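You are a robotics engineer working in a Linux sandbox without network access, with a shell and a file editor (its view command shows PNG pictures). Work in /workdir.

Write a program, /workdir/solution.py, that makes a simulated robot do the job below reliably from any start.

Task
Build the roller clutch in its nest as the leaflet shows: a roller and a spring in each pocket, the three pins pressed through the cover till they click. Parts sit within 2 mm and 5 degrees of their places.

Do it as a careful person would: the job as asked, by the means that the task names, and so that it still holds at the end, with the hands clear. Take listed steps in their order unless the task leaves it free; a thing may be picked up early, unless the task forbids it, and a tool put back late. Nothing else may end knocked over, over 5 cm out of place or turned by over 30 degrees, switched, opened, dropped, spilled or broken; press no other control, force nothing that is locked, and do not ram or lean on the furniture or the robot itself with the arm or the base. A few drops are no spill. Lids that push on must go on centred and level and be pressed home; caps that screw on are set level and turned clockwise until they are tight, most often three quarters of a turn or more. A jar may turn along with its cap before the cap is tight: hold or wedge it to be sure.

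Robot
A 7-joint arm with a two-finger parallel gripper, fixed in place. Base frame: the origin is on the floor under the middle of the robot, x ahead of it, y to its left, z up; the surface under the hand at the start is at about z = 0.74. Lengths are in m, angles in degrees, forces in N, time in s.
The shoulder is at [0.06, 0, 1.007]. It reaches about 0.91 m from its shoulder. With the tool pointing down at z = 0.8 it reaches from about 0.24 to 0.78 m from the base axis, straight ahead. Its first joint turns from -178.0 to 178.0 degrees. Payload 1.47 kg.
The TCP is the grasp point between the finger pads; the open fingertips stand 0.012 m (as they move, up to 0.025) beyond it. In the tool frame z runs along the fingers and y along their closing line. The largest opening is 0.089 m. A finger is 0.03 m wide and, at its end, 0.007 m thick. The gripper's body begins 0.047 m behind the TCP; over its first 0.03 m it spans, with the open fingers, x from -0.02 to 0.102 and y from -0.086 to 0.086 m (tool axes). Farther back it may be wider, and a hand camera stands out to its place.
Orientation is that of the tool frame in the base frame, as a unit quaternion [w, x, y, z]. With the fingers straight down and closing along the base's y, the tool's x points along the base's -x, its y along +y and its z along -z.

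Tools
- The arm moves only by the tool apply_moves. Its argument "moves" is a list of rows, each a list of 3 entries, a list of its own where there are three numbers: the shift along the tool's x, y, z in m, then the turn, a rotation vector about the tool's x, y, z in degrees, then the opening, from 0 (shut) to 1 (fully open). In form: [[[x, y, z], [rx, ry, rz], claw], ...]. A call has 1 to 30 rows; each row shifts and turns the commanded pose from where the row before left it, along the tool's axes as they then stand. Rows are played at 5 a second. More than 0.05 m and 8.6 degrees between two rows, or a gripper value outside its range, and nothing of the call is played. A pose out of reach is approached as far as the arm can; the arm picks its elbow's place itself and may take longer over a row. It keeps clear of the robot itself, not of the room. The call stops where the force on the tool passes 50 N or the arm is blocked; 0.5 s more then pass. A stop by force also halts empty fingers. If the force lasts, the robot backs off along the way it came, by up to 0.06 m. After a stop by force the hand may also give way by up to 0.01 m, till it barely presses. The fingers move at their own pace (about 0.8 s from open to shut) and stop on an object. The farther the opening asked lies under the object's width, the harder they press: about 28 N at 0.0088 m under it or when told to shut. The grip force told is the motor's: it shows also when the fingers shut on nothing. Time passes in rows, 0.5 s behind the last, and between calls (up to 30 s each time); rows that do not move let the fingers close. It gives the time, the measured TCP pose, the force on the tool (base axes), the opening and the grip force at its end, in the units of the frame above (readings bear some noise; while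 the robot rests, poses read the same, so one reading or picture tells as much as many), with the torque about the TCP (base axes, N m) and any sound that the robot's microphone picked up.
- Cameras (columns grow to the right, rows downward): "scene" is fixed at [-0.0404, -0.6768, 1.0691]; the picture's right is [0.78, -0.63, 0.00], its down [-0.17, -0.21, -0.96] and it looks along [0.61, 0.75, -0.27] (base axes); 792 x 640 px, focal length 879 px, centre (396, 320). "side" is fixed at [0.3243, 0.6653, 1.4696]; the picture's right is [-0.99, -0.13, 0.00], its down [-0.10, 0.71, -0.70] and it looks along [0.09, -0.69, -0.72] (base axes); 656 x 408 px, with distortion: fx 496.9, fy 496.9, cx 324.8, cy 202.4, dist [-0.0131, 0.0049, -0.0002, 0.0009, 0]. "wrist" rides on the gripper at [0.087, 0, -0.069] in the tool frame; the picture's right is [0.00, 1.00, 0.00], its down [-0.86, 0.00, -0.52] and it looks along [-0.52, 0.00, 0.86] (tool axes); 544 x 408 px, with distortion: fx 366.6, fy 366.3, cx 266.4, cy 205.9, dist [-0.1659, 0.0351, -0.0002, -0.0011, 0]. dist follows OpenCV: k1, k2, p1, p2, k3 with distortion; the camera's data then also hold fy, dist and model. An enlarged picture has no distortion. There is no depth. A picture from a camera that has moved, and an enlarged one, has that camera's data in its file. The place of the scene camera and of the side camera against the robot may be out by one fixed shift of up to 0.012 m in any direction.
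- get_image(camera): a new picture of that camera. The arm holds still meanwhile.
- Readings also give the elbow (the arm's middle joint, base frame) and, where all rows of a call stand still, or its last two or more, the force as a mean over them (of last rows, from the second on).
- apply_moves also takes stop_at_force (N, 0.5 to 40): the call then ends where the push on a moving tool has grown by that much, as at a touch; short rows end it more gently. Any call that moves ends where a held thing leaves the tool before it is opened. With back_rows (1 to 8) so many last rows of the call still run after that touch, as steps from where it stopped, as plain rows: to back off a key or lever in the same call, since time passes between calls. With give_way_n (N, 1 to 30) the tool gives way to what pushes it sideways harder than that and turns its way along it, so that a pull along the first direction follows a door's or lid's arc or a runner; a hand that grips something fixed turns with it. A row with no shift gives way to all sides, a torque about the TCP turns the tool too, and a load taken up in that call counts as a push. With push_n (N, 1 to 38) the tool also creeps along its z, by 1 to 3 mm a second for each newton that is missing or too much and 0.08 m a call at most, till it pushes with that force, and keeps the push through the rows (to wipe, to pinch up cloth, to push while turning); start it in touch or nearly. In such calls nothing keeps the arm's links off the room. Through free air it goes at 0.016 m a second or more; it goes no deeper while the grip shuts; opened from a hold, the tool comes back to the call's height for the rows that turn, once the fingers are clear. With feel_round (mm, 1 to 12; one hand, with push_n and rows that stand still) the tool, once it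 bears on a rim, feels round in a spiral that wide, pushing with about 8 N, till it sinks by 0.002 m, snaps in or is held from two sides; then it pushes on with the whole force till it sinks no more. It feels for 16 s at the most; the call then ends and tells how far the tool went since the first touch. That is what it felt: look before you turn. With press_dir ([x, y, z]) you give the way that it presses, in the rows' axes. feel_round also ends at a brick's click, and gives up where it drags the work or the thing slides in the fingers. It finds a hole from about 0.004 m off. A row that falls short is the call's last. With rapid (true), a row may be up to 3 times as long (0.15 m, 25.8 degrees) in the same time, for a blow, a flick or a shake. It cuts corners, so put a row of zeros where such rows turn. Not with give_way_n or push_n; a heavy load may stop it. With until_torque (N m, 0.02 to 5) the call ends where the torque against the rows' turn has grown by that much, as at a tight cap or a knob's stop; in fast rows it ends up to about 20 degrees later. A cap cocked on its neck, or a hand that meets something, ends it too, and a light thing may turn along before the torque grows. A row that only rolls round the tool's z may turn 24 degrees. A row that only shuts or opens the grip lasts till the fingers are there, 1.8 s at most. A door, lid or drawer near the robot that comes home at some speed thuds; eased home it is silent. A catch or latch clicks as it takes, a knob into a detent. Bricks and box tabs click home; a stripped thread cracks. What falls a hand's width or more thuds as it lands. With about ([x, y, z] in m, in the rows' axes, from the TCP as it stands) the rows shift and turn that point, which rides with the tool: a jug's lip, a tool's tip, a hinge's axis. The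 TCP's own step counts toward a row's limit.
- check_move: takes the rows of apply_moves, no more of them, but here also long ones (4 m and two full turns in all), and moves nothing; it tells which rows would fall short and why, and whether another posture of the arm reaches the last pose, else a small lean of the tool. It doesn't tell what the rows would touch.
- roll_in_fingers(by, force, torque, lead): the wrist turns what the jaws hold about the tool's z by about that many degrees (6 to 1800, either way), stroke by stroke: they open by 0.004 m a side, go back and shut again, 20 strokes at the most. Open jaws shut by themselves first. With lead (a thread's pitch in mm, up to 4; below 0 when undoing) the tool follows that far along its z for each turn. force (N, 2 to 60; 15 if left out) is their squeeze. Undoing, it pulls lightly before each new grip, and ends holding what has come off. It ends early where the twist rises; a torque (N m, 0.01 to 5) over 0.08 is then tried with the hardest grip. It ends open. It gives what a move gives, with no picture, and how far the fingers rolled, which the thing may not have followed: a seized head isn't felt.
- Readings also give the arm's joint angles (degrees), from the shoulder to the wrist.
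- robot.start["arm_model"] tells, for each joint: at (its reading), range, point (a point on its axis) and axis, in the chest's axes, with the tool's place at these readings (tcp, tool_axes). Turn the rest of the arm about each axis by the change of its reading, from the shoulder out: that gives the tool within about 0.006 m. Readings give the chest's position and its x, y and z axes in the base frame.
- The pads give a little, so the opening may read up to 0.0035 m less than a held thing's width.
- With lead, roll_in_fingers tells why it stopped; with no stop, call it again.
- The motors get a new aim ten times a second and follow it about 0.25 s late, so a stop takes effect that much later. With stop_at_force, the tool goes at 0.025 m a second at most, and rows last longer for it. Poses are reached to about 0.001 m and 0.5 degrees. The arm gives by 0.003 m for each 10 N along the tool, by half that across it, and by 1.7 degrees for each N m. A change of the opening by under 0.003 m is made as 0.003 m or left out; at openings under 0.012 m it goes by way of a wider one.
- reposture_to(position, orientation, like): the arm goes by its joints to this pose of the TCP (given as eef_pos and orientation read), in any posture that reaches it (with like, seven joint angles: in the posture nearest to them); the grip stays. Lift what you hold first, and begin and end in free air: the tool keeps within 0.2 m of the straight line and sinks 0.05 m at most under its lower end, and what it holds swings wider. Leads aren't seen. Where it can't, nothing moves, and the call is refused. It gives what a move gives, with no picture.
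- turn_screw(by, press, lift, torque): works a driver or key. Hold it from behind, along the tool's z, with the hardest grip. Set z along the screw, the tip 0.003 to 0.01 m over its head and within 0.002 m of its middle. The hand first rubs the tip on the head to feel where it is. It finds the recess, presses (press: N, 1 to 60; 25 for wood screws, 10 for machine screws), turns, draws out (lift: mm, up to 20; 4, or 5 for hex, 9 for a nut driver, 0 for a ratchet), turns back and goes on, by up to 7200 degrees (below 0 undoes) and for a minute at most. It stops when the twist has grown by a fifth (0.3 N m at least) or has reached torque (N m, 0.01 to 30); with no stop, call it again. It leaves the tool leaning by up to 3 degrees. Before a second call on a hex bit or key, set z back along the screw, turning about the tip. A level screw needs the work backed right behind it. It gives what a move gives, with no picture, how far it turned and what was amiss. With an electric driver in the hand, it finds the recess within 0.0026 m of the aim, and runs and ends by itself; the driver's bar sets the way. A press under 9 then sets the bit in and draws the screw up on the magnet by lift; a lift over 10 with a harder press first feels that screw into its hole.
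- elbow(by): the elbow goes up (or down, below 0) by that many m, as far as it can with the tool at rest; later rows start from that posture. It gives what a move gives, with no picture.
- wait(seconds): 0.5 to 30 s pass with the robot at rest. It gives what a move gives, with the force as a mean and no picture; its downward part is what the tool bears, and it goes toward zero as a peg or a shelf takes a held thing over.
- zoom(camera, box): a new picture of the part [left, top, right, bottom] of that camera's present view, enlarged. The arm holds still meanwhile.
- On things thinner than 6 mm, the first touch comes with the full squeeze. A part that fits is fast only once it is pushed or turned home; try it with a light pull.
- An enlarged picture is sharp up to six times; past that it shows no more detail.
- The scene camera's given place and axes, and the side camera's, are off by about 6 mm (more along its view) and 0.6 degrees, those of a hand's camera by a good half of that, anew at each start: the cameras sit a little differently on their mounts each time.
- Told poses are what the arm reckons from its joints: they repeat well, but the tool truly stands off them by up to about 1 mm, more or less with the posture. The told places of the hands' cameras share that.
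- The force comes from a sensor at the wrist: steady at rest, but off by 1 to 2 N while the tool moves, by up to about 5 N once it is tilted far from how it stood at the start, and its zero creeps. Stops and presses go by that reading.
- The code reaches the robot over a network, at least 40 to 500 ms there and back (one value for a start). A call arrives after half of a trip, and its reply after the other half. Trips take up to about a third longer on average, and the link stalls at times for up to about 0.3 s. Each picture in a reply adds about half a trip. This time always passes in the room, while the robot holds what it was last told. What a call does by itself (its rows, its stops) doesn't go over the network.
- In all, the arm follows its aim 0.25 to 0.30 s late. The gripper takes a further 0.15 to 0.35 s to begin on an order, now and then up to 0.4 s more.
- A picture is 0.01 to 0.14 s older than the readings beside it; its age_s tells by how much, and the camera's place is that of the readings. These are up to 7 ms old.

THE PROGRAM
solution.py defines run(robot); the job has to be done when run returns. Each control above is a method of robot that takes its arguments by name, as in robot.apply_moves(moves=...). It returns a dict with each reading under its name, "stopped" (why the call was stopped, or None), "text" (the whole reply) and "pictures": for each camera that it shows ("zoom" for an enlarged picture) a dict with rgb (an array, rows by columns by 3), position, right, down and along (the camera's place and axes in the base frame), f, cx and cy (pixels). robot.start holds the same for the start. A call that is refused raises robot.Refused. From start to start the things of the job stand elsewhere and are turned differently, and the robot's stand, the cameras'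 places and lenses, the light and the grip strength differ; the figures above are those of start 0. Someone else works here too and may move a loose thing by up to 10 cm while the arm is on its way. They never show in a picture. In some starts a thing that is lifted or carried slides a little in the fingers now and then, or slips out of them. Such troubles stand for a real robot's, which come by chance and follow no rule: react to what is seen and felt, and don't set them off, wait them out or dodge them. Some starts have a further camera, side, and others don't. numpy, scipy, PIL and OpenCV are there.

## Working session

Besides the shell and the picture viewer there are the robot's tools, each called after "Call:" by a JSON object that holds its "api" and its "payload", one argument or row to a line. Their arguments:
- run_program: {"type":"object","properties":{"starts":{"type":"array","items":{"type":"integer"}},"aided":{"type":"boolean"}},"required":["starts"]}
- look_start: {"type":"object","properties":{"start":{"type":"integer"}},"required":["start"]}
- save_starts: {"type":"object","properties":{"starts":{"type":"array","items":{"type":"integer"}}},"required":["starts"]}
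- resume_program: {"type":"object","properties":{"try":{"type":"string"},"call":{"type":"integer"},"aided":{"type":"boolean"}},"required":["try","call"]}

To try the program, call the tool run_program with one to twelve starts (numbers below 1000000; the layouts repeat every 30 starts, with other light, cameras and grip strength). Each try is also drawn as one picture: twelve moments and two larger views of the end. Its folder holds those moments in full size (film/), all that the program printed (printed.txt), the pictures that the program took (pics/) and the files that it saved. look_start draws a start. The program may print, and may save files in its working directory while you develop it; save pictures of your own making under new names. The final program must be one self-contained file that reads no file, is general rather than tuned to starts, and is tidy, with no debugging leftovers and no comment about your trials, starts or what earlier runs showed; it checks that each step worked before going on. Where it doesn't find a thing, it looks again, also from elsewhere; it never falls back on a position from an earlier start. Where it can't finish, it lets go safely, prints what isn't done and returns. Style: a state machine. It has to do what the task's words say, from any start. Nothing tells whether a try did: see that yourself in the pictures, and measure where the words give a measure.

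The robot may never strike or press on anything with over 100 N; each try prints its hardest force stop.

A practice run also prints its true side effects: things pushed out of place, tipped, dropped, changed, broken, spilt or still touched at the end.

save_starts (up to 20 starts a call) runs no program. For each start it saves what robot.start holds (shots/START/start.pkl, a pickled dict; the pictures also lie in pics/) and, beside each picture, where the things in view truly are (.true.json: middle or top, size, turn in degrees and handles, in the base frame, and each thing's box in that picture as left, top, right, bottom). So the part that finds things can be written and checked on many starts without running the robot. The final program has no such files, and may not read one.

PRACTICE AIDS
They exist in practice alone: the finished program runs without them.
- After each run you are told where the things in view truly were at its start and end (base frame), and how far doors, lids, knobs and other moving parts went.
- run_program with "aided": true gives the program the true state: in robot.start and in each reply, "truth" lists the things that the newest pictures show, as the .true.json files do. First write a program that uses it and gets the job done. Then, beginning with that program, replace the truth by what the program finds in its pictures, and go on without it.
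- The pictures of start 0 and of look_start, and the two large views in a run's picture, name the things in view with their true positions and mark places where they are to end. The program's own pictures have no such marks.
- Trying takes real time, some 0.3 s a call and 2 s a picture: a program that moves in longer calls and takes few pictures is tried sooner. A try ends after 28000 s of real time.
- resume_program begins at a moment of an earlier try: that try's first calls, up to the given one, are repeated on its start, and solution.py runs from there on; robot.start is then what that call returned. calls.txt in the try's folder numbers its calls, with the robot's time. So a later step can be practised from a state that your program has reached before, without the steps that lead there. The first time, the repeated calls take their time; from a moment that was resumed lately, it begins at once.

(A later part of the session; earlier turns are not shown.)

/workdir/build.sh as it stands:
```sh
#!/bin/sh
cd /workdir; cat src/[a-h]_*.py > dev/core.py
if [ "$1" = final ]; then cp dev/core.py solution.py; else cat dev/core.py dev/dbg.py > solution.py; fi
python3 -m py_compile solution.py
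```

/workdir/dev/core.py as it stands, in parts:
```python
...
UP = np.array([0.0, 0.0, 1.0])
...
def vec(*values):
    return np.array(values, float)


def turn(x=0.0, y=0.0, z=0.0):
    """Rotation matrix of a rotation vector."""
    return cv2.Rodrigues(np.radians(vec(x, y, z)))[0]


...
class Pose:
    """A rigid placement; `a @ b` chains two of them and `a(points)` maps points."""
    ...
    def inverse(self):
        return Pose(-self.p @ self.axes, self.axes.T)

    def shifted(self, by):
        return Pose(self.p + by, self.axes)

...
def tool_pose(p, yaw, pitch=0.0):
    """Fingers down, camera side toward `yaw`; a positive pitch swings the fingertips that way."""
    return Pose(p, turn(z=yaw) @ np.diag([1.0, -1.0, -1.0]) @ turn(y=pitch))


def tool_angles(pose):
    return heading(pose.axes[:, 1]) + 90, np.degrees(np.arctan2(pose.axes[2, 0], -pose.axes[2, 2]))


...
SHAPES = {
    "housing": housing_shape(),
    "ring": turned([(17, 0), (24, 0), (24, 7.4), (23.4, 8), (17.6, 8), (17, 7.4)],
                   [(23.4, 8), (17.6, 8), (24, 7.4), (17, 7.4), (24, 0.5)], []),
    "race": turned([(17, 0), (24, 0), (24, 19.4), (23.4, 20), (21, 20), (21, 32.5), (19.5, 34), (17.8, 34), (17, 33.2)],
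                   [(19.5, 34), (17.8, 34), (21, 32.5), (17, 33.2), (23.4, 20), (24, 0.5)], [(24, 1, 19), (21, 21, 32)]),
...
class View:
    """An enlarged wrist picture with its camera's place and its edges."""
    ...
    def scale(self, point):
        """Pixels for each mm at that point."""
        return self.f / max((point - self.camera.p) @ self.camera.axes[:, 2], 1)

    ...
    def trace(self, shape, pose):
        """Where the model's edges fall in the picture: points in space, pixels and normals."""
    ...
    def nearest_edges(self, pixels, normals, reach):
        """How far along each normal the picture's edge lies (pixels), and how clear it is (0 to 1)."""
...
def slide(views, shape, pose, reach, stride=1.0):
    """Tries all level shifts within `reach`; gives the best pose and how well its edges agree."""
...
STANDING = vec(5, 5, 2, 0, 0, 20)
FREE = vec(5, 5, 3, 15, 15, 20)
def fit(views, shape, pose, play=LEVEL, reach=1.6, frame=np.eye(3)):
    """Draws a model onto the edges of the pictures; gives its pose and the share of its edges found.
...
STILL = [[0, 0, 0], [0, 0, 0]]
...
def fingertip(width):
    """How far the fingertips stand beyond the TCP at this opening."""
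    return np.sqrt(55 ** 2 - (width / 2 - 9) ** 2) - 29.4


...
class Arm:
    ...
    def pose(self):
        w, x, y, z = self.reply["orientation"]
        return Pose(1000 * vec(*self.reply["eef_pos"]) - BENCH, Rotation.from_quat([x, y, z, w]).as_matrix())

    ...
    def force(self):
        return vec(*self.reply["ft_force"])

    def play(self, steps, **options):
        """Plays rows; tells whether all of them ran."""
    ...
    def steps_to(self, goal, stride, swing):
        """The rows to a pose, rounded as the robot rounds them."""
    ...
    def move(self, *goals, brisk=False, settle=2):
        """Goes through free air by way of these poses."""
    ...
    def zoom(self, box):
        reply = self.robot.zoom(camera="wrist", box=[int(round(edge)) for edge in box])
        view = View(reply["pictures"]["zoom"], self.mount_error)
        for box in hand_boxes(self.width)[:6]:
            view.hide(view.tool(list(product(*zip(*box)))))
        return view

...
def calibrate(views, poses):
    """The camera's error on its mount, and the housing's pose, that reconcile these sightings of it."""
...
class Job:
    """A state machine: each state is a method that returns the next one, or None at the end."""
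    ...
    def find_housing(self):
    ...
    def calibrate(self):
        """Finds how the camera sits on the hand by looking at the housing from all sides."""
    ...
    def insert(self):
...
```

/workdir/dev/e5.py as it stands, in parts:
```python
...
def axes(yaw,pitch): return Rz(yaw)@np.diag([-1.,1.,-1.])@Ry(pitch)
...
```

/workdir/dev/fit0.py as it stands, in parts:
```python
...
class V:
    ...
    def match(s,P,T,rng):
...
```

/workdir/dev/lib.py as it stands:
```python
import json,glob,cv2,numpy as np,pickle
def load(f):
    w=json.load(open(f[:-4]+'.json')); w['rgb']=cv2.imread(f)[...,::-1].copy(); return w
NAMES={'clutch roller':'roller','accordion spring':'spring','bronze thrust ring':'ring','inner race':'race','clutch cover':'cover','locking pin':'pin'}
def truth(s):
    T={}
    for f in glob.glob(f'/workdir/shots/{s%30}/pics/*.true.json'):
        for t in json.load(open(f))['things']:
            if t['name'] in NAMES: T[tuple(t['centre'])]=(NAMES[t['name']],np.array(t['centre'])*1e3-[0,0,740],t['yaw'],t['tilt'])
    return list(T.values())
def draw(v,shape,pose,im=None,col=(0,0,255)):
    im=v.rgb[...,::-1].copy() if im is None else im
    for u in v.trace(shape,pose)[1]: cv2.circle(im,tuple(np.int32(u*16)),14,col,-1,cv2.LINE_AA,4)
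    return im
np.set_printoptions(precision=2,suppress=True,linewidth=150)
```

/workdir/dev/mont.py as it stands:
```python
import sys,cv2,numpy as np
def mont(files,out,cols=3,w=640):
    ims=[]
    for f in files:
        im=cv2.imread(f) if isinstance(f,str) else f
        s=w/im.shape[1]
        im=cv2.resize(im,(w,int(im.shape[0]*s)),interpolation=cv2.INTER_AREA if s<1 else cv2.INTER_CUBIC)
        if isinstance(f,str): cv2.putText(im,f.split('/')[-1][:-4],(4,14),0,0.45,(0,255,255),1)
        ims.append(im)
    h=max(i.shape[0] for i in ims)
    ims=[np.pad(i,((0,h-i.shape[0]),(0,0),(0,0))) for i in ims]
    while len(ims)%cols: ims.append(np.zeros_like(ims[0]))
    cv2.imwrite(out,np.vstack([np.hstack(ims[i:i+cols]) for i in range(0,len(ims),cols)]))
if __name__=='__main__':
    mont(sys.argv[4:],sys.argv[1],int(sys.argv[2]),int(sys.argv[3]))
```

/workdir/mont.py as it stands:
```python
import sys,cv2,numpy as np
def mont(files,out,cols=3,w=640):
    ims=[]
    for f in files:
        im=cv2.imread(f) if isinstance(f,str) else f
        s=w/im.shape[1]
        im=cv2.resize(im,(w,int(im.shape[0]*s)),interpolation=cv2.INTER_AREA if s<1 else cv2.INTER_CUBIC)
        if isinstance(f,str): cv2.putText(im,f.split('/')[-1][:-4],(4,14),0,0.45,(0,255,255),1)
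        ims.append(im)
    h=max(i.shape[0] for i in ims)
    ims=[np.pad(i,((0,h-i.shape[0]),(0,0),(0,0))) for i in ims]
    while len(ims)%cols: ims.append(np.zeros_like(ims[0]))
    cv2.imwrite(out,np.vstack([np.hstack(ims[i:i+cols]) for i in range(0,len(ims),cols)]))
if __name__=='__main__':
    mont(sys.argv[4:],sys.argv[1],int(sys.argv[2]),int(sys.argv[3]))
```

View /workdir/runs/010_start0/film.png

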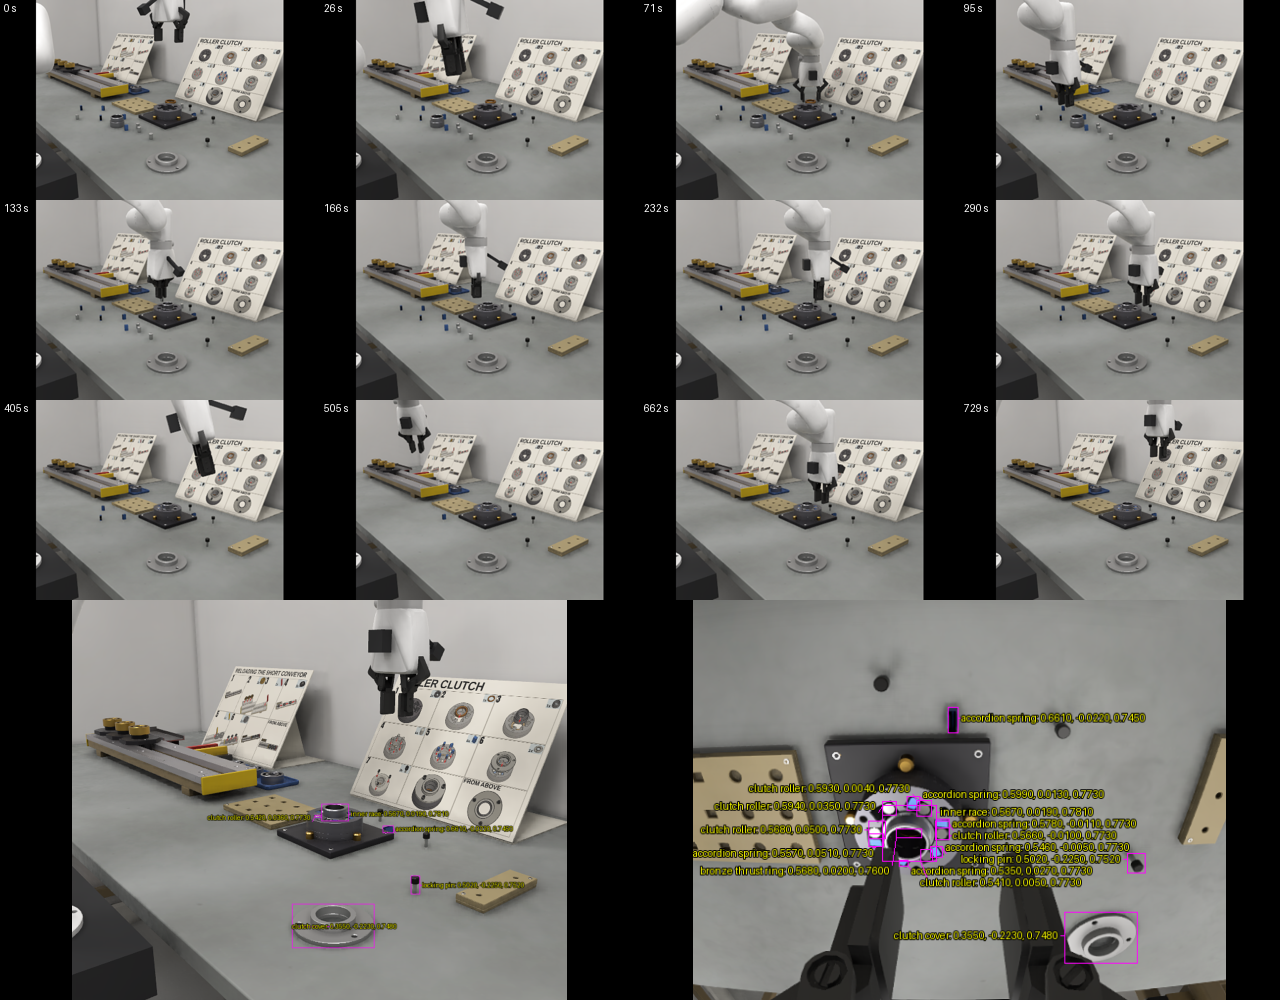

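```bash
cd /workdir && python3 -c "
import sys; sys.path.insert(0,'dev')
from lib import *
for t in truth(0): print(t)
"; grep -n 'sound\|click' -r runs/*/log.txt runs/*/printed.txt | cut -c1-300 | head; cat runs/010_start0/pics/007_zoom.json; sed -n 1,200p runs/010_start0/log.txt | grep -A8 'insert #70' | cut -c1-700
```

```text
('roller', array([317., 222.,   9.]), -149.0, 0)
('spring', array([376., 159.,   9.]), 69.0, 0)
('roller', array([413., -85.,   9.]), -8.0, 0)
('spring', array([438., 256.,   9.]), 114.0, 0)
('roller', array([704., -21.,   9.]), -51.0, 0)
('spring', array([446., 115.,   9.]), -172.0, 0)
('roller', array([433.,  10.,   9.]), 178.0, 0)
('spring', array([373., 315.,   9.]), -97.0, 0)
('roller', array([417., -19.,   9.]), -21.0, 0)
('spring', array([395.,  21.,   9.]), -19.0, 0)
('roller', array([697.,  79.,   9.]), 12.0, 0)
('spring', array([661., -20.,   5.]), -173.0, 90)
('ring', array([715., 169.,   4.]), -180.0, 0)
('race', array([394.,  75.,  17.]), 84.0, 0)
('cover', array([ 355., -223.,    8.]), -12.0, 0)
('pin', array([ 502., -225.,   12.]), 108.0, 0)
{"position": [0.6246, 0.0213, 0.954], "right": [0.0407, -0.9991, -0.0011], "down": [-0.8574, -0.0355, 0.5135], "along": [-0.5132, -0.0199, -0.8581], "f": 571.5, "cx": 268.1, "cy": 337.6, "age_s": 0.052}insert #70 ring0
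   #71 t79.5 apply_moves n3 {'rapid': False} p[569.7  19.   73.2] e[ 0.89 -0.35 -0.74] w47.7 F[-0.6, 0.2, -0.5] J[-4, 19, 6, 118, -3, 41, 2]  {'mean force': [-0.43, 0.19, -0.56], "joints allow a turn about the tool's z of": [210.0, -210.0]}
   #72 t81.1 apply_moves n5 {'stop_at_force': 6} p[568.6  18.8  67.9] e[ 0.7  -0.82 -0.14] w47.7 F[-0.6, 0.7, 0.8] J[-4, 20, 6, 119, -3, 40, 2]  {"joints allow a turn about the tool's z of": [210.0, -210.0]}
   #73 t89.3 apply_moves n5 {'push_n': 9, 'feel_round': 3} p[566.2  19.7  68.3] e[-2.62  0.35  0.26] w47.1 F[0.1, 0.9, 0.9] J[-4, 19, 6, 121, -3, 38, 2] stopped in row 5: it sank and bears again, or is held from two sides; the commanded pose is now the measured one {'mean force': [-2.0, 0.58, 7.13], "joints allow a turn about the tool's z of": [210.0, -210.0], 'the tool went since the first touch': [-0.0023, 0.0008, 0.0004], 'stopped in row 5': 'it sank and bears again, or is held from two sides; the commanded pose is now the measured one'}
       clock: 89.3 | eef_pos: [0.5662, 0.0197, 0.8083] | orientation: [0.0, 1.0, 0.021, 0.012] | ft_force: [0.1, 0.9, 0.9] | mean force: [-2.0, 0.58, 7.13] | ft_torque: [-0.02, -0.09, 0.0] | grip_width: 0.0471 | gripper_force: 27.1 | joint angles: [-4.3, 19.3, 6.7, 121.0, -3.5, 38.5, 2.3] | elbow: [0.206, -0.0051, 1.266] | joints allow a turn about the tool's z of: [210.0, -210.0] | the tool went since the first touch: [-0.0023, 0.0008, 0.0004] | chest position: [-0.0001, -0.0001, 1.007] | chest axes: [[1.0, 0.0, 0.0], [0.0, 1.
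   #74 t90.7 apply_moves n3 {} p[566.2  19.7  68.3] e[0. 0. 0.] w54.3 F[-0.5, 0.1, 0.0] J[-4, 19, 6, 121, -3, 38, 2]  {'mean force': [-0.39, 0.31, 0.11], "joints allow a turn about the tool's z of": [210.0, -210.0]}
   #75 t91.8 apply_moves n2 {'rapid': False} p[566.3  19.8  93.7] e[0.1  0.09 0.39] w54.3 F[-0.5, 0.3, 0.2] J[-4, 16, 6, 120, -2, 42, 1]  {"joints allow a turn about the tool's z of": [180.0, -210.0]}
  reached 43.3373622235692
check #75 ring0
```

```bash
cd /workdir && cat > dev/t7.py <<'E'
import sys,re; sys.path.insert(0,'dev')
from core import *; from lib import *
run='runs/010_start0'
def V(n,err): return View(load(f'{run}/pics/{n:03d}_zoom.png'),err)
import os
zs=sorted(int(os.path.basename(f)[:3]) for f in glob.glob(run+'/pics/*zoom.png'))
print(zs[:60])
err=Pose((1.48,-1.48,-0.35),turn(0.02,-0.28,-0.19))
H=Pose((568.39,18.96,-0.61),turn(z=90.02))
for e in (Pose(),err):
  for n in zs[3:11]:
    v=V(n,e); sh=SHAPES['housing']
    p=max([slide([v],sh,H@Pose(axes=turn(z=a)),5) for a in (-2,0,2)],key=lambda t:t[1])[0]
    out=[]
    for k in range(3):
        p,s=fit([v],sh,p,STANDING,1.5); out.append(f'{p.p} {p.yaw:.2f} {s:.2f}')
    q,s=fit([v],sh,p,FREE,1.0)
    print(n,np.round(tool_angles(v.tool)),*out,'| free',q.p,q.axes[:2,2]*57.3,round(s,2))
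E
python3 dev/t7.py
```

```text
[2, 3, 4, 7, 9, 11, 14, 16, 18, 21, 23, 27, 28, 30, 31, 33, 34, 37, 38, 41, 42, 45, 46, 48, 49, 51, 52, 55, 56, 58, 59, 61, 62, 65, 66, 70, 72, 79, 81, 90, 93, 95, 101, 104, 111, 114, 116, 122, 123, 131, 133, 135, 141, 142, 150, 152, 154, 160, 161, 168]
7 [2. 0.] [566.8   19.07  -0.66] 89.90 0.71 [566.8   19.06  -0.66] 89.91 0.71 [566.8   19.06  -0.66] 89.91 0.72 | free [566.68  18.92  -0.7 ] [0.14 0.22] 0.72
9 [252.  -0.] [569.33  20.32  -0.03] 89.90 0.61 [569.33  20.31  -0.02] 89.90 0.62 [569.32  20.32  -0.02] 89.90 0.61 | free [569.3   20.18   0.07] [0.02 0.16] 0.61
11 [-68.  30.] [568.39  20.68  -0.42] 89.95 0.67 [568.39  20.68  -0.41] 89.96 0.68 [568.39  20.68  -0.42] 89.96 0.67 | free [568.43  20.56  -0.47] [-0.06  0.19] 0.68
14 [ 3. 30.] [566.72  19.8   -0.73] 89.92 0.59 [566.72  19.8   -0.73] 89.91 0.59 [566.72  19.8   -0.73] 89.91 0.59 | free [566.71  19.65  -0.72] [0.01 0.25] 0.59
16 [72. 30.] [567.28  17.71  -1.2 ] 89.97 0.61 [567.28  17.72  -1.21] 89.97 0.60 [567.28  17.71  -1.21] 89.97 0.60 | free [567.27  17.54  -1.13] [0.01 0.27] 0.61
18 [112.   0.] [568.6   17.39  -0.08] 89.89 0.56 [568.61  17.39  -0.08] 89.90 0.57 [568.6   17.39  -0.08] 89.89 0.57 | free [568.68  17.32  -0.14] [-0.1   0.06] 0.57
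21 [47. -0.] [566.76  18.34  -0.29] 89.90 0.55 [566.76  18.34  -0.29] 89.91 0.54 [566.76  18.34  -0.28] 89.91 0.54 | free [566.83  18.27  -0.29] [-0.13  0.12] 0.54
23 [-43.  -0.] [567.66  20.32  -0.13] 89.82 0.63 [567.66  20.32  -0.13] 89.82 0.63 [567.67  20.32  -0.14] 89.81 0.64 | free [567.66  20.13  -0.05] [0.05 0.27] 0.64
7 [2. 0.] [568.33  18.67  -1.11] 89.95 0.71 [568.32  18.67  -1.11] 89.95 0.71 [568.32  18.67  -1.12] 89.95 0.71 | free [568.22  18.76  -1.17] [ 0.12 -0.13] 0.72
9 [252.  -0.] [568.44  19.01  -0.49] 89.96 0.60 [568.44  19.01  -0.49] 89.95 0.60 [568.44  19.02  -0.5 ] 89.95 0.61 | free [568.62  18.8   -0.41] [-0.3   0.29] 0.62
11 [-68.  30.] [568.44  19.03  -0.07] 90.16 0.67 [568.44  19.03  -0.07] 90.16 0.67 [568.44  19.03  -0.08] 90.15 0.67 | free [568.63  18.96  -0.14] [-0.33  0.1 ] 0.67
14 [ 3. 30.] [568.28  19.28  -0.38] 90.09 0.59 [568.28  19.28  -0.38] 90.09 0.59 [568.28  19.28  -0.39] 90.09 0.60 | free [568.28  19.3   -0.38] [-0.   -0.03] 0.59
16 [72. 30.] [568.31  19.    -0.86] 90.14 0.60 [568.31  19.    -0.86] 90.13 0.61 [568.31  19.    -0.87] 90.13 0.60 | free [568.15  18.87  -0.79] [0.28 0.19] 0.6
18 [112.   0.] [568.45  18.95  -0.59] 89.93 0.57 [568.45  18.95  -0.59] 89.93 0.56 [568.45  18.95  -0.6 ] 89.93 0.57 | free [568.31  18.84  -0.61] [0.22 0.16] 0.57
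21 [47. -0.] [568.22  19.01  -0.76] 89.85 0.54 [568.22  19.02  -0.76] 89.85 0.54 [568.22  19.01  -0.76] 89.85 0.54 | free [568.19  19.07  -0.75] [ 0.06 -0.09] 0.54
23 [-43.  -0.] [568.34  18.83  -0.56] 89.79 0.64 [568.34  18.83  -0.56] 89.79 0.64 [568.34  18.83  -0.56] 89.79 0.63 | free [568.47  18.79  -0.52] [-0.18  0.04] 0.64
```

```bash
cd /workdir && cat > dev/t8.py <<'E'
import sys,re,os; sys.path.insert(0,'dev')
from core import *; from lib import *
run='runs/010_start0'
err=Pose((1.48,-1.48,-0.35),turn(0.02,-0.28,-0.19))
def V(n): return View(load(f'{run}/pics/{n:03d}_zoom.png'),err)
calls=[l.split() for l in open(run+'/calls.txt')]
zs=sorted(int(os.path.basename(f)[:3]) for f in glob.glob(run+'/pics/*zoom.png'))
zc=[int(c[0]) for c in calls if c[3]=='zoom']
m=dict(zip(zc,zs)); print(len(zc),len(zs))
items=[('housing',Pose((568.39,18.96,-0.61),turn(z=90.02)),[V(n) for n in zs[3:11]])]
L=[l for l in open(run+'/log.txt') if not l.startswith('   #')]
for i,l in enumerate(L):
    g=re.match(r'  inspect (\w+) \[(.*?)\] y(\S+) t0 ',l)
    if g and L[i+2].startswith('pick'):
        n=int(re.search(r'#(\d+)',L[i+2]).group(1)); k=g.group(1); p=np.array(g.group(2).split(),float)-SHAPES[k].middle
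        items.append((k,Pose(p,turn(z=float(g.group(3)))),[V(m[n-2]),V(m[n])]))
def corr(v,sh,p):
    pts,px,nr=v.trace(sh,p); sc=v.scale(p(sh.middle)); w=max(0.4*sc,1.5)
    off,cl=v.nearest_edges(px,nr,w)
    return p.inverse()(pts),px+nr*off[:,None],nr,np.sqrt(cl/(1+(2.5*off/w)**2))/sc/np.sqrt(len(pts))
def solve(freez,sel,extra=False):
    its=[items[i] for i in sel]
    C=[[corr(v,SHAPES[k],fit([v],SHAPES[k],p,STANDING,1.0)[0]) for v in vs] for k,p,vs in its]
    def res(x):
        e=Pose(x[:3],turn(*x[3:6])); out=[x[:3]*0.003,x[3:6]*0.02,[x[6]*(0.001 if extra else 100)]]
        for j,(k,p,vs) in enumerate(its):
            d=x[7+4*j:11+4*j]; q=Pose(p.p*(1,1,0)+d[:3],p.axes@turn(z=d[3])); out.append([d[3]*0.001,d[2]*(1e-4 if freez or j==0 else 100)])
            for v,(loc,px,nr,w) in zip(vs,C[j]):
                c=(v.told@e).inverse()(q(loc)); u=c[:,:2]/c[:,2:]*v.f*(1+x[6]/100)+v.centre
                out.append(((u-px)*nr).sum(1)*w)
        return np.concatenate(out)
    s=least_squares(res,np.zeros(7+4*len(its))); x=s.x
    print('mount',x[:7],'cost',round(s.cost,4)); print(' z',x[9::4]); 
    T=truth(0)
    d=[]
    for j,(k,p,vs) in enumerate(its[1:],1):
        q=p.p[:2]+x[7+4*j:9+4*j]; d.append(min((q-t[1][:2] for t in T),key=np.linalg.norm))
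    if d: print(' xy err',np.array(d).T)
print([i[0] for i in items])
solve(True,[0]); solve(True,[0],True); A=range(len(items)); solve(True,A); solve(False,A); solve(False,A,True)
for k,p,vs in items[1:]:
    print(k,[fit([v],SHAPES[k],p,vec(5,5,5,0,0,20),1.0)[0].p-p.p*(1,1,0) for v in vs], vs[0].camera.p-vs[1].camera.p)
E
python3 dev/t8.py
```

```text
258 258
['housing', 'ring', 'race', 'roller', 'roller', 'roller', 'roller', 'roller', 'roller', 'spring', 'spring', 'spring', 'spring', 'spring']
mount [ 1.61 -1.51 -0.4   0.01 -0.18 -0.85 -0.  ] cost 0.1042
 z [-0.54]
mount [ 1.6  -1.66  0.31 -0.05 -0.18 -0.84 -0.51] cost 0.1029
 z [-0.51]
mount [ 1.38 -1.52 -0.37  0.01 -0.22 -0.28 -0.  ] cost 0.2095
 z [-0.57  2.24  1.57  2.2   1.43  1.2   0.99  1.57  1.73  1.79  1.94  1.53  2.43  2.32]
 xy err [[ 0.57  0.64  1.18  0.72  0.72 -0.19  1.22  1.12  0.61  0.23 -0.34  1.35  1.03]
 [ 0.43 -0.25 -0.74 -0.51 -0.58 -1.09 -0.66 -0.33 -1.12 -0.12  0.25 -0.06 -0.33]]
mount [ 1.37 -2.14  0.69 -0.07 -0.22 -0.27 -0.  ] cost 0.376
 z [-1.3  0.   0.   0.   0.   0.  -0.   0.   0.   0.   0.   0.   0.   0. ]
 xy err [[ 0.27  0.27  0.71  0.53  0.53 -0.15  0.92  0.78  0.29  0.17 -0.23  1.16  0.58]
 [-0.09 -0.31 -0.74 -0.68 -0.62 -0.97 -0.66 -0.27 -1.03 -0.46  0.02 -0.49 -0.41]]
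mount [ 1.33 -2.52  2.94 -0.25 -0.21 -0.28 -1.8 ] cost 0.3438
 z [-1.05  0.    0.    0.    0.   -0.   -0.    0.    0.    0.    0.    0.    0.    0.  ]
 xy err [[ 0.26  0.26  0.68  0.49  0.49 -0.12  0.88  0.74  0.24  0.15 -0.21  1.13  0.53]
 [-0.1  -0.31 -0.73 -0.71 -0.62 -0.92 -0.66 -0.26 -1.01 -0.51 -0.04 -0.53 -0.4 ]]
ring [array([0.1 , 0.05, 1.96]), array([0.05, 0.11, 2.15])] [-11.1 -19.2   7.1]
race [array([ 0.02, -0.12,  1.24]), array([-0.11,  0.13,  1.2 ])] [-21.   -4.2   8.4]
roller [array([ 0.04, -0.15,  2.17]), array([-0.06,  0.06,  1.99])] [-44.4  -0.   18.6]
roller [array([-0.05,  0.09,  1.34]), array([ 0.08, -0.02,  1.47])] [-34.5 -28.5  14.7]
roller [array([0.06, 0.05, 1.71]), array([0.26, 0.03, 1.64])] [-43.9  -7.6  20.4]
roller [array([-0.1 , -0.06,  1.55]), array([-0.02, -0.23,  1.32])] [15.91 41.89 14.8 ]
roller [array([ 0.02, -0.08,  1.51]), array([0.01, 0.06, 1.53])] [-44.5   0.1  14.2]
roller [array([0.01, 0.  , 1.56]), array([-0.01,  0.02,  1.65])] [-44.    7.4  14.7]
spring [array([ 0.3 , -0.05,  3.29]), array([ 0.48, -0.14,  2.35])] [-43.9  10.7  14.9]
spring [array([0.13, 0.2 , 3.13]), array([0.11, 0.49, 2.53])] [ -8.4 -43.9  14.2]
spring [array([0.04, 0.48, 3.06]), array([-0.19,  0.07,  1.35])] [ 19.9 -39.2  14.7]
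spring [array([0.18, 0.31, 3.27]), array([0.03, 0.1 , 2.09])] [-17.7 -40.6  14.5]
spring [array([ 0.4 , -0.  ,  3.69]), array([0.18, 0.05, 2.15])] [-43.8  -6.2  13.9]
```

```bash
cd /workdir && cat dev/base.py | head -60; for r in 003 004 005 006 007; do echo == $r; head -c 1500 runs/${r}_start0/printed.txt; done
```

```text
import numpy as np, cv2, pickle
from scipy.spatial.transform import Rotation as Rot

def quat_R(q):
    return Rot.from_quat([q[1],q[2],q[3],q[0]]).as_matrix()
def Rz(a): return Rot.from_euler('z',a,degrees=True).as_matrix()
def Ry(a): return Rot.from_euler('y',a,degrees=True).as_matrix()
def Rx(a): return Rot.from_euler('x',a,degrees=True).as_matrix()
DOWN=np.diag([-1.,1.,-1.])
def down(yaw=0,pitch=0): return Rz(yaw)@DOWN@Ry(pitch)
CAM_P=np.array([0.087,0,-0.069]); CAM_A=np.array([-0.5178,0,0.8555])
class Arm:
    def __init__(s,robot):
        s.r=robot; s.last=robot.start
        s.p=np.array(robot.start['eef_pos'],float); s.R=quat_R(robot.start['orientation']); s.g=min(1.0,robot.start['grip_width']/0.089); s.log=[]
    def meas(s): return np.array(s.last['eef_pos']),quat_R(s.last['orientation'])
    def rows(s,p,R,g,step=0.045,turn=8):
        rv=Rot.from_matrix(s.R.T@R).as_rotvec()
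        n=int(max(1,np.ceil(np.linalg.norm(p-s.p)/step),np.ceil(np.degrees(np.linalg.norm(rv))/turn)))
        out=[];Rc=s.R
        for i in range(n):
            out.append([list(map(float,Rc.T@(p-s.p)/n)),list(map(float,np.degrees(rv)/n)),float(g)])
            Rc=Rc@Rot.from_rotvec(rv/n).as_matrix()
        return out
    def go(s,p=None,R=None,g=None,step=0.045,turn=8,still=0,**kw):
        p=s.p if p is None else np.array(p,float); R=s.R if R is None else R; g=s.g if g is None else g
        rows=s.rows(p,R,g,step,turn)+[[[0,0,0],[0,0,0],float(g)]]*still
        for i in range(0,len(rows),30):
            s.last=s.r.apply_moves(moves=rows[i:i+30],**kw)
            if s.last['stopped']: break
        s.p,s.R,s.g=p,R,g
        mp,mR=s.meas()
        print('go',np.round(p,4),'err mm',np.round((mp-p)*1e3,2),'deg',np.round(np.degrees(Rot.from_matrix(mR@R.T).as_rotvec()),2),'F',s.last['ft_force'],'w',s.last['grip_width'],s.last['gripper_force'],'t',s.last['clock'],s.last['stopped'],s.last.get('sound',''))
        if s.last['stopped'] or np.linalg.norm(mp-p)>0.004 or Rot.from_matrix(mR@R.T).magnitude()>0.03:
            print(s.last['text']); s.p,s.R=mp,mR
        return s.last
    def aim(s,target,dist,R):
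        return s.go(np.array(target)-R@(CAM_P+CAM_A*dist),R)
    def zoom(s,box,cam='wrist',tag=''):
        r=s.r.zoom(camera=cam,box=[int(b) for b in box]); p=r['pictures']['zoom']
        s.log.append(dict(tag=tag,pic=p,eef=s.last['eef_pos'],ori=s.last['orientation'],w=s.last['grip_width'],box=box,joints=s.last['joint angles']))
        return p
    def save(s,name='log.pkl'): pickle.dump(s.log,open(name,'wb'))
    def repost(s,p,R,like):
        q=Rot.from_matrix(R).as_quat()
        s.last=s.r.reposture_to(position=list(map(float,p)),orientation=[float(q[3])]+list(map(float,q[:3])),like=list(map(float,like)))
        s.p,s.R=np.array(p,float),R
        print('repost',s.last['text'])
== 003
['Refused', '__class__', '__delattr__', '__dict__', '__dir__', '__doc__', '__eq__', '__firstlineno__', '__format__', '__ge__', '__getattr__', '__getattribute__', '__getstate__', '__gt__', '__hash__', '__init__', '__init_subclass__', '__le__', '__lt__', '__module__', '__ne__', '__new__', '__reduce__', '__reduce_ex__', '__repr__', '__setattr__', '__sizeof__', '__static_attributes__', '__str__', '__subclasshook__', '__weakref__', '_answer', '_n', 'start']
[{'name': 'clutch roller', 'centre': [0.317, 0.222, 0.749], 'size': [0.012, 0.012, 0.019], 'yaw': -149.0, 'tilt': 0, 'foot_top_z': [0.74, 0.759]}, {'name': 'accordion spring', 'centre': [0.376, 0.159, 0.749], 'size': [0.011, 0.009, 0.019], 'yaw': 69.0, 'tilt': 0, 'foot_top_z': [0.74, 0.759]}, {'name': 'clutch roller', 'centre': [0.413, -0.085, 0.749], 'size': [0.012, 0.012, 0.019], 'yaw': -8.0, 'tilt': 0, 'foot_top_z': [0.74, 0.759]}, {'name': 'accordion spring', 'centre': [0.438, 0.256, 0.749], 'size': [0.011, 0.009, 0.019], 'yaw': 114.0, 'tilt': 0, 'foot_top_z': [0.74, 0.759]}, {'name': 'clutch roller', 'centre': [0.704, -0.021, 0.749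], 'size': [0.012, 0.012, 0.019], 'yaw': -51.0, 'tilt': 0, 'foot_top_z': [0.74, 0.759]}, {'name': 'accordion spring', 'centre': [0.446, 0.115, 0.749], 'size': [0.011, 0.009, 0.019], 'yaw': -172.0, 'tilt': 0, 'foot_top_z': [0.74, 0.759]}, {'name': 'clutch roller', 'centre': [0.433, 0.01, 0.749], 'size': [0.012, 0.012, 0.019], 'yaw': 178.0, 'tilt': 0, 'foot_top_z': [0.74, 0.759]}, {'name': 'accordi== 004
[0.56330997 0.01746251 0.785     ]
go [0.602  0.0175 0.8809] err mm [-0.24  0.34  0.09] deg [0.06 0.23 0.22] F [-0.1, 0.2, -0.5] w 0.0887 0.1 t 1.6 None [-149.2, -67.8, 109.2, 54.8, 49.5, 117.5, 157.4]
dict_keys(['stopped', 'text', 'clock', 'eef_pos', 'orientation', 'ft_force', 'ft_torque', 'grip_width', 'gripper_force', 'joint angles', 'elbow', "joints allow a turn about the tool's z of", 'chest position', 'chest axes', 'truth', 'pictures']) dict_keys([])
clock: 1.6
eef_pos: [0.6018, 0.0178, 0.881]
orientation: [-0.271, -0.002, 0.963, 0.0]
ft_force: [-0.1, 0.2, -0.5]
ft_torque: [-0.03, 0.01, 0.01]
grip_width: 0.0887
gripper_force: 0.1
joint angles: [-149.2, -67.8, 109.2, 54.8, 49.5, 117.5, 157.4]
elbow: [0.324, 0.1, 1.102]
joints allow a turn about the tool's z of: [20.0, -350.0]
chest position: [-0.0001, -0.0002, 1.007]
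chest axes: [[1.0, -0.0001, 0.0], [0.0001, 1.0, 0.0], [0.0, 0.0, 1.0]]
go [0.5602 0.0228 0.87  ] err mm [15.09 -1.94  4.21] deg [ 5.84 10.35 21.31] F [0.1, -0.2, -0.1] w 0.0887 0.0 t 5.0 None [-127.3, -94.4, 68.0, 94.6, 87.6, 123.2, 175.6]
go [0.5571 0.0175 0.87  ] err mm [17.49 -2.76  4.01] deg [ 5.89 10.39 21.82] F [0.0, 0.0, -0.1] w 0.0887 0.1 t 7.4 None [-127.6, -93.8, 68.6, 94.8, 86.9, 122.5, 114.4]
go [0.5602 0.0121 0.87  ] err mm [19.19 -1.09  2.71] deg [ 5.9  10.34 21.94] F [0.1, 0.0, -0.5] w 0.0887 0.1 t 10.0 None [-128.4, -93.1, 69.4, 93.6, 86.6, 121.6, 54.5]
go [0.5602 0.0121 0.92  ] err mm [29.19 -4.99  1.7 ] deg [ 5.9  10.34 21.85] F [0.0, 0.1, == 005
repost clock: 2.9
eef_pos: [0.5003, 0.0004, 0.9501]
orientation: [-0.002, 0.708, -0.706, -0.002]
ft_force: [-0.1, 0.1, 0.0]
ft_torque: [-0.02, -0.02, 0.0]
grip_width: 0.0887
gripper_force: 0.1
joint angles: [-3.6, -4.4, 3.4, 124.8, 0.7, 59.7, 89.3]
elbow: [0.09, 0.001, 1.303]
chest position: [-0.0001, -0.0001, 1.007]
chest axes: [[1.0, 0.0, 0.0], [0.0, 1.0, 0.0], [0.0, 0.0, 1.0]]
{'stopped': None, 'text': 'every row is in reach', 'every row is in reach': '', 'truth': [{'name': 'clutch roller', 'centre': [0.317, 0.222, 0.749], 'size': [0.012, 0.012, 0.019], 'yaw': -149.0, 'tilt': 0, 'foot_top_z': [0.74, 0.759]}, {'name': 'accordion spring', 'centre': [0.376, 0.159, 0.749], 'size': [0.011, 0.009, 0.019], 'yaw': 69.0, 'tilt': 0, 'foot_top_z': [0.74, 0.759]}, {'name': 'clutch roller', 'centre': [0.413, -0.085, 0.749], 'size': [0.012, 0.012, 0.019], 'yaw': -8.0, 'tilt': 0, 'foot_top_z': [0.74, 0.759]}, {'name': 'accordion spring', 'centre': [0.438, 0.256, 0.749], 'size': [0.011, 0.009, 0.019], 'yaw': 114.0, 'tilt': 0, 'foot_top_z': [0.74, 0.759]}, {'name': 'clutch roller', 'centre': [0.704, -0.021, 0.749], 'size': [0.012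, 0.012, 0.019], 'yaw': -51.0, 'tilt': 0, 'foot_top_z': [0.74, 0.759]}, {'name': 'accordion spring', 'centre': [0.446, 0.115, 0.749], 'size': [0.011, 0.009, 0.019], 'yaw': -172.0, 'tilt': 0, 'foot_top_z': [0.74, 0.759]}, {'name': 'clutch roller', 'centre': [0.433, 0.01, 0.749], 'size': [0.012, 0.012, 0.019], 'yaw': 178.0, 'tilt': 0, 'foot_top_z': [0.74, 0.759]}, {'== 006
repost clock: 2.9
eef_pos: [0.5002, 0.0002, 0.9499]
orientation: [0.001, 0.708, -0.706, -0.001]
ft_force: [0.1, 0.4, -0.2]
ft_torque: [-0.06, 0.01, 0.0]
grip_width: 0.0887
gripper_force: 0.1
joint angles: [-1.9, -4.3, 1.9, 124.7, 0.2, 59.8, 89.8]
elbow: [0.09, 0.001, 1.303]
chest position: [-0.0001, -0.0001, 1.007]
chest axes: [[1.0, 0.0, 0.0], [0.0, 1.0, 0.0], [0.0, 0.0, 1.0]]
go [0.66 0.   0.9 ] err mm [ 0.1 -0.3  0. ] deg [ 0.05  0.08 -0.13] F [-0.3, 0.1, 0.2] w 0.0887 0.1 t 5.9 None 
go [ 0.68 -0.1   0.88] err mm [ 0.3 -0.5 -0.5] deg [ 0.4   0.   -0.16] F [0.0, 0.2, 0.3] w 0.0887 0.1 t 8.0 None 
go [ 0.68 -0.1   0.88] err mm [-0.3 -0.2 -0.3] deg [0.04 0.16 0.16] F [0.0, 0.1, 0.0] w 0.0887 0.1 t 11.7 None 
go [0.7154 0.1686 0.88  ] err mm [ 0.7 -0.5  0.2] deg [-0.06  0.1   0.1 ] F [0.5, 0.0, 0.1] w 0.0619 0.1 t 13.7 None 
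go [0.7154 0.1686 0.779 ] err mm [-0.1   0.5  -0.81] deg [0.14 0.21 0.26] F [0.0, 0.0, -0.1] w 0.0619 0.1 t 15.2 None 
go [0.7154 0.1686 0.767 ] err mm [ 0.4  -0.2  -0.11] deg [0.04 0.16 0.1 ] F [-0.1, 0.0, 0.0] w 0.0619 0.0 t 16.3 None 
go [0.7154 0.1686 0.767 ] err mm [0.5  0.2  0.39] deg [0.1  0.06 0.1 ] F [0.5, 0.0, 2.3] w 0.0477 26.9 t 18.1 None 
go [0.7154 0.1686 0.787 ] err mm [-0.8   0.3  -0.91] deg [0.04 0.16 0.1 ] F [0.0, 0.0, -0.6] w 0.0477 27.2 t 19.4 None 
go [0.7154 0.1686 0.847 ] err mm [ 0.3   0.5  -0.01] deg [0.1  0.06 0.1 ] F [-0.1, 0.2, -0.6] w 0.0477 27.8 t 20.6 None 
go [0.5683 0.0191 0.85  ] err mm [1.2 0.4 0. ] deg [ 0.08 -0.24  0.0== 007
repost clock: 2.9
eef_pos: [0.5001, 0.0001, 0.9493]
orientation: [0.002, 0.708, -0.706, 0.001]
ft_force: [-0.3, 0.2, 0.0]
ft_torque: [-0.03, -0.06, 0.0]
grip_width: 0.0887
gripper_force: 0.1
joint angles: [-1.6, -4.4, 1.7, 124.9, 0.0, 59.6, 89.9]
elbow: [0.09, 0.001, 1.303]
chest position: [-0.0002, -0.0001, 1.007]
chest axes: [[1.0, 0.0, 0.0001], [0.0, 1.0, 0.0], [-0.0001, 0.0, 1.0]]
[1.8, 13.5, 10.1, 118.9, -3.1, 47.9, -6.3] [0.1789, 0.013, 1.2801] [ 0.  -0.1  0.4]
clock: 7.7
eef_pos: [0.55, 0.0999, 0.8603]
orientation: [-0.001, 0.985, 0.174, -0.001]
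ft_force: [0.0, -0.1, 0.1]
ft_torque: [0.01, -0.01, -0.01]
grip_width: 0.0887
gripper_force: 0.1
joint angles: [1.8, 13.6, 10.1, 118.9, -3.1, 47.9, -6.3]
elbow: [0.1789, 0.013, 1.2801]
out of reach, approached as far as the arm can: row 1
chest position: [-0.0001, -0.0001, 1.007]
chest axes: [[1.0, 0.0, 0.0], [0.0, 1.0, 0.0], [0.0, 0.0, 1.0]] [ 0.  -0.1  0.3]
S 0.4 [ 0.3 -0.3  0. ] [-0.3  0.2  0.3] [-0.3  0.2  0.3] [-0.3  0.2  0.3]
S 0.4 [ 0.1 -0.4  0. ] [0.3 0.1 0.2] [0.3 0.3 0.3] [0.3 0.3 0.3]
S 0.4 [ 0.3  0.2 -0. ] [0.  0.  0.3] [0.  0.  0.3] [0.  0.  0.3]
S 0.4 [-0.4 -0.2  0. ] [0.4 0.2 0.3] [0.4 0.2 0.3] [0.4 0.2 0.3]
S 0.4 [-0.4 -0.  -0. ] [-0.6 -0.1  0.4] [ 0.2 -0.   0.1] [ 0.2 -0.   0.1]
S 0.4 [-0.3 -0.2 -0. ] [0.5 0.2 0.1] [0.5 0.2 0.1] [0.5 0.2 0.1]
S 0.4 [ 0.1  0.4 -0. ] [ 0.4 -0.2  0.1] [ 0.4 -0.2  0.1] [ 0.4 -0.2  0.1]
S 0.4 [ 0.4 -0.2  0. ] [-0.   0.   0.1] [-0.   0.   0.1] [-0.   0.   0.1]
S 0.8 [ 0.8  0.1 -0. ] 
```

```bash
cd /workdir && cd dev && rm -f ../pics/a.png && python3 mont.py ../pics/a.png 3 520 ../runs/010_start0/o0098_part0.jpg ../runs/010_start0/o0098_part1.jpg ../runs/010_start0/o0104_held.jpg ../runs/010_start0/o0211_part0.jpg ../runs/010_start0/o0211_part1.jpg ../runs/010_start0/o0268_housing.jpg
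```

```text
(no output)
```

View /workdir/pics/a.png

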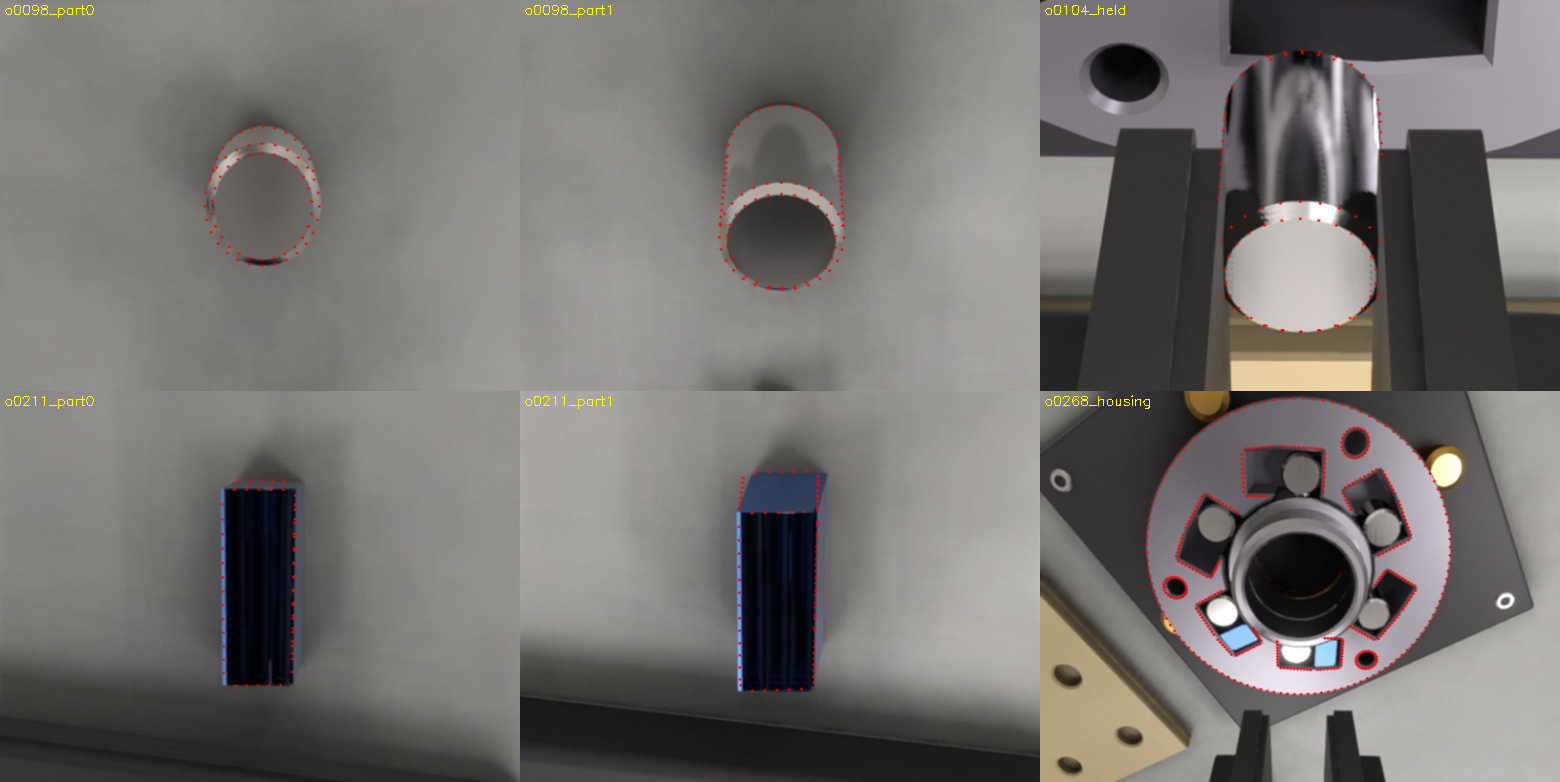

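```bash
cd /workdir && ./build.sh && cat dev/core.py > solution.py && cat >> solution.py <<'E'

def run(robot):
    np.set_printoptions(precision=2,suppress=True,linewidth=200)
    j=Job(robot); j.find_housing(); j.calibrate(); a=j.arm
    print('housing',j.housing.p,j.housing.yaw,a.mount_error.p)
    def touch(name,xy,z,yaw,w):
        a.opening=w
        a.move(tool_pose((*a.aim.p[:2],150),yaw),tool_pose((*xy,150),yaw),tool_pose((*xy,z+fingertip(w)+5),yaw),settle=4)
        f0=a.force[2]; out=[]
        for k in range(14):
            a.play(a.steps_to(a.aim.shifted(-0.8*UP),5,5)+[STILL]*2)
            out.append((round(a.aim.p[2]-fingertip(a.width),1),round(a.pose.p[2]-fingertip(a.width),1),round(a.force[2]-f0,1)))
            if a.force[2]-f0>6: break
        print(name,round(a.width,1),[tuple(map(float,o)) for o in out[-6:]])
    H=j.housing
    touch('bench',(470,-120),0,0,14)
    touch('bench',(570,-110),0,0,14)
    touch('bench48',(570,-110),0,0,48)
    touch('housing',H((0,0,0))[:2]+(0,-42),45,0,2)
    touch('housing',H((0,0,0))[:2],45,0,70)
    touch('plate',H((0,0,0))[:2]+(-58,-58),12,-45,2)
    touch('race',(394,75),34,0,30)
    touch('cover',(355,-223),17,0,42)
    touch('bench',(330,-100),0,0,14)
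    a.move(tool_pose((*a.aim.p[:2],150),0))
E
```

```text
(no output)
```

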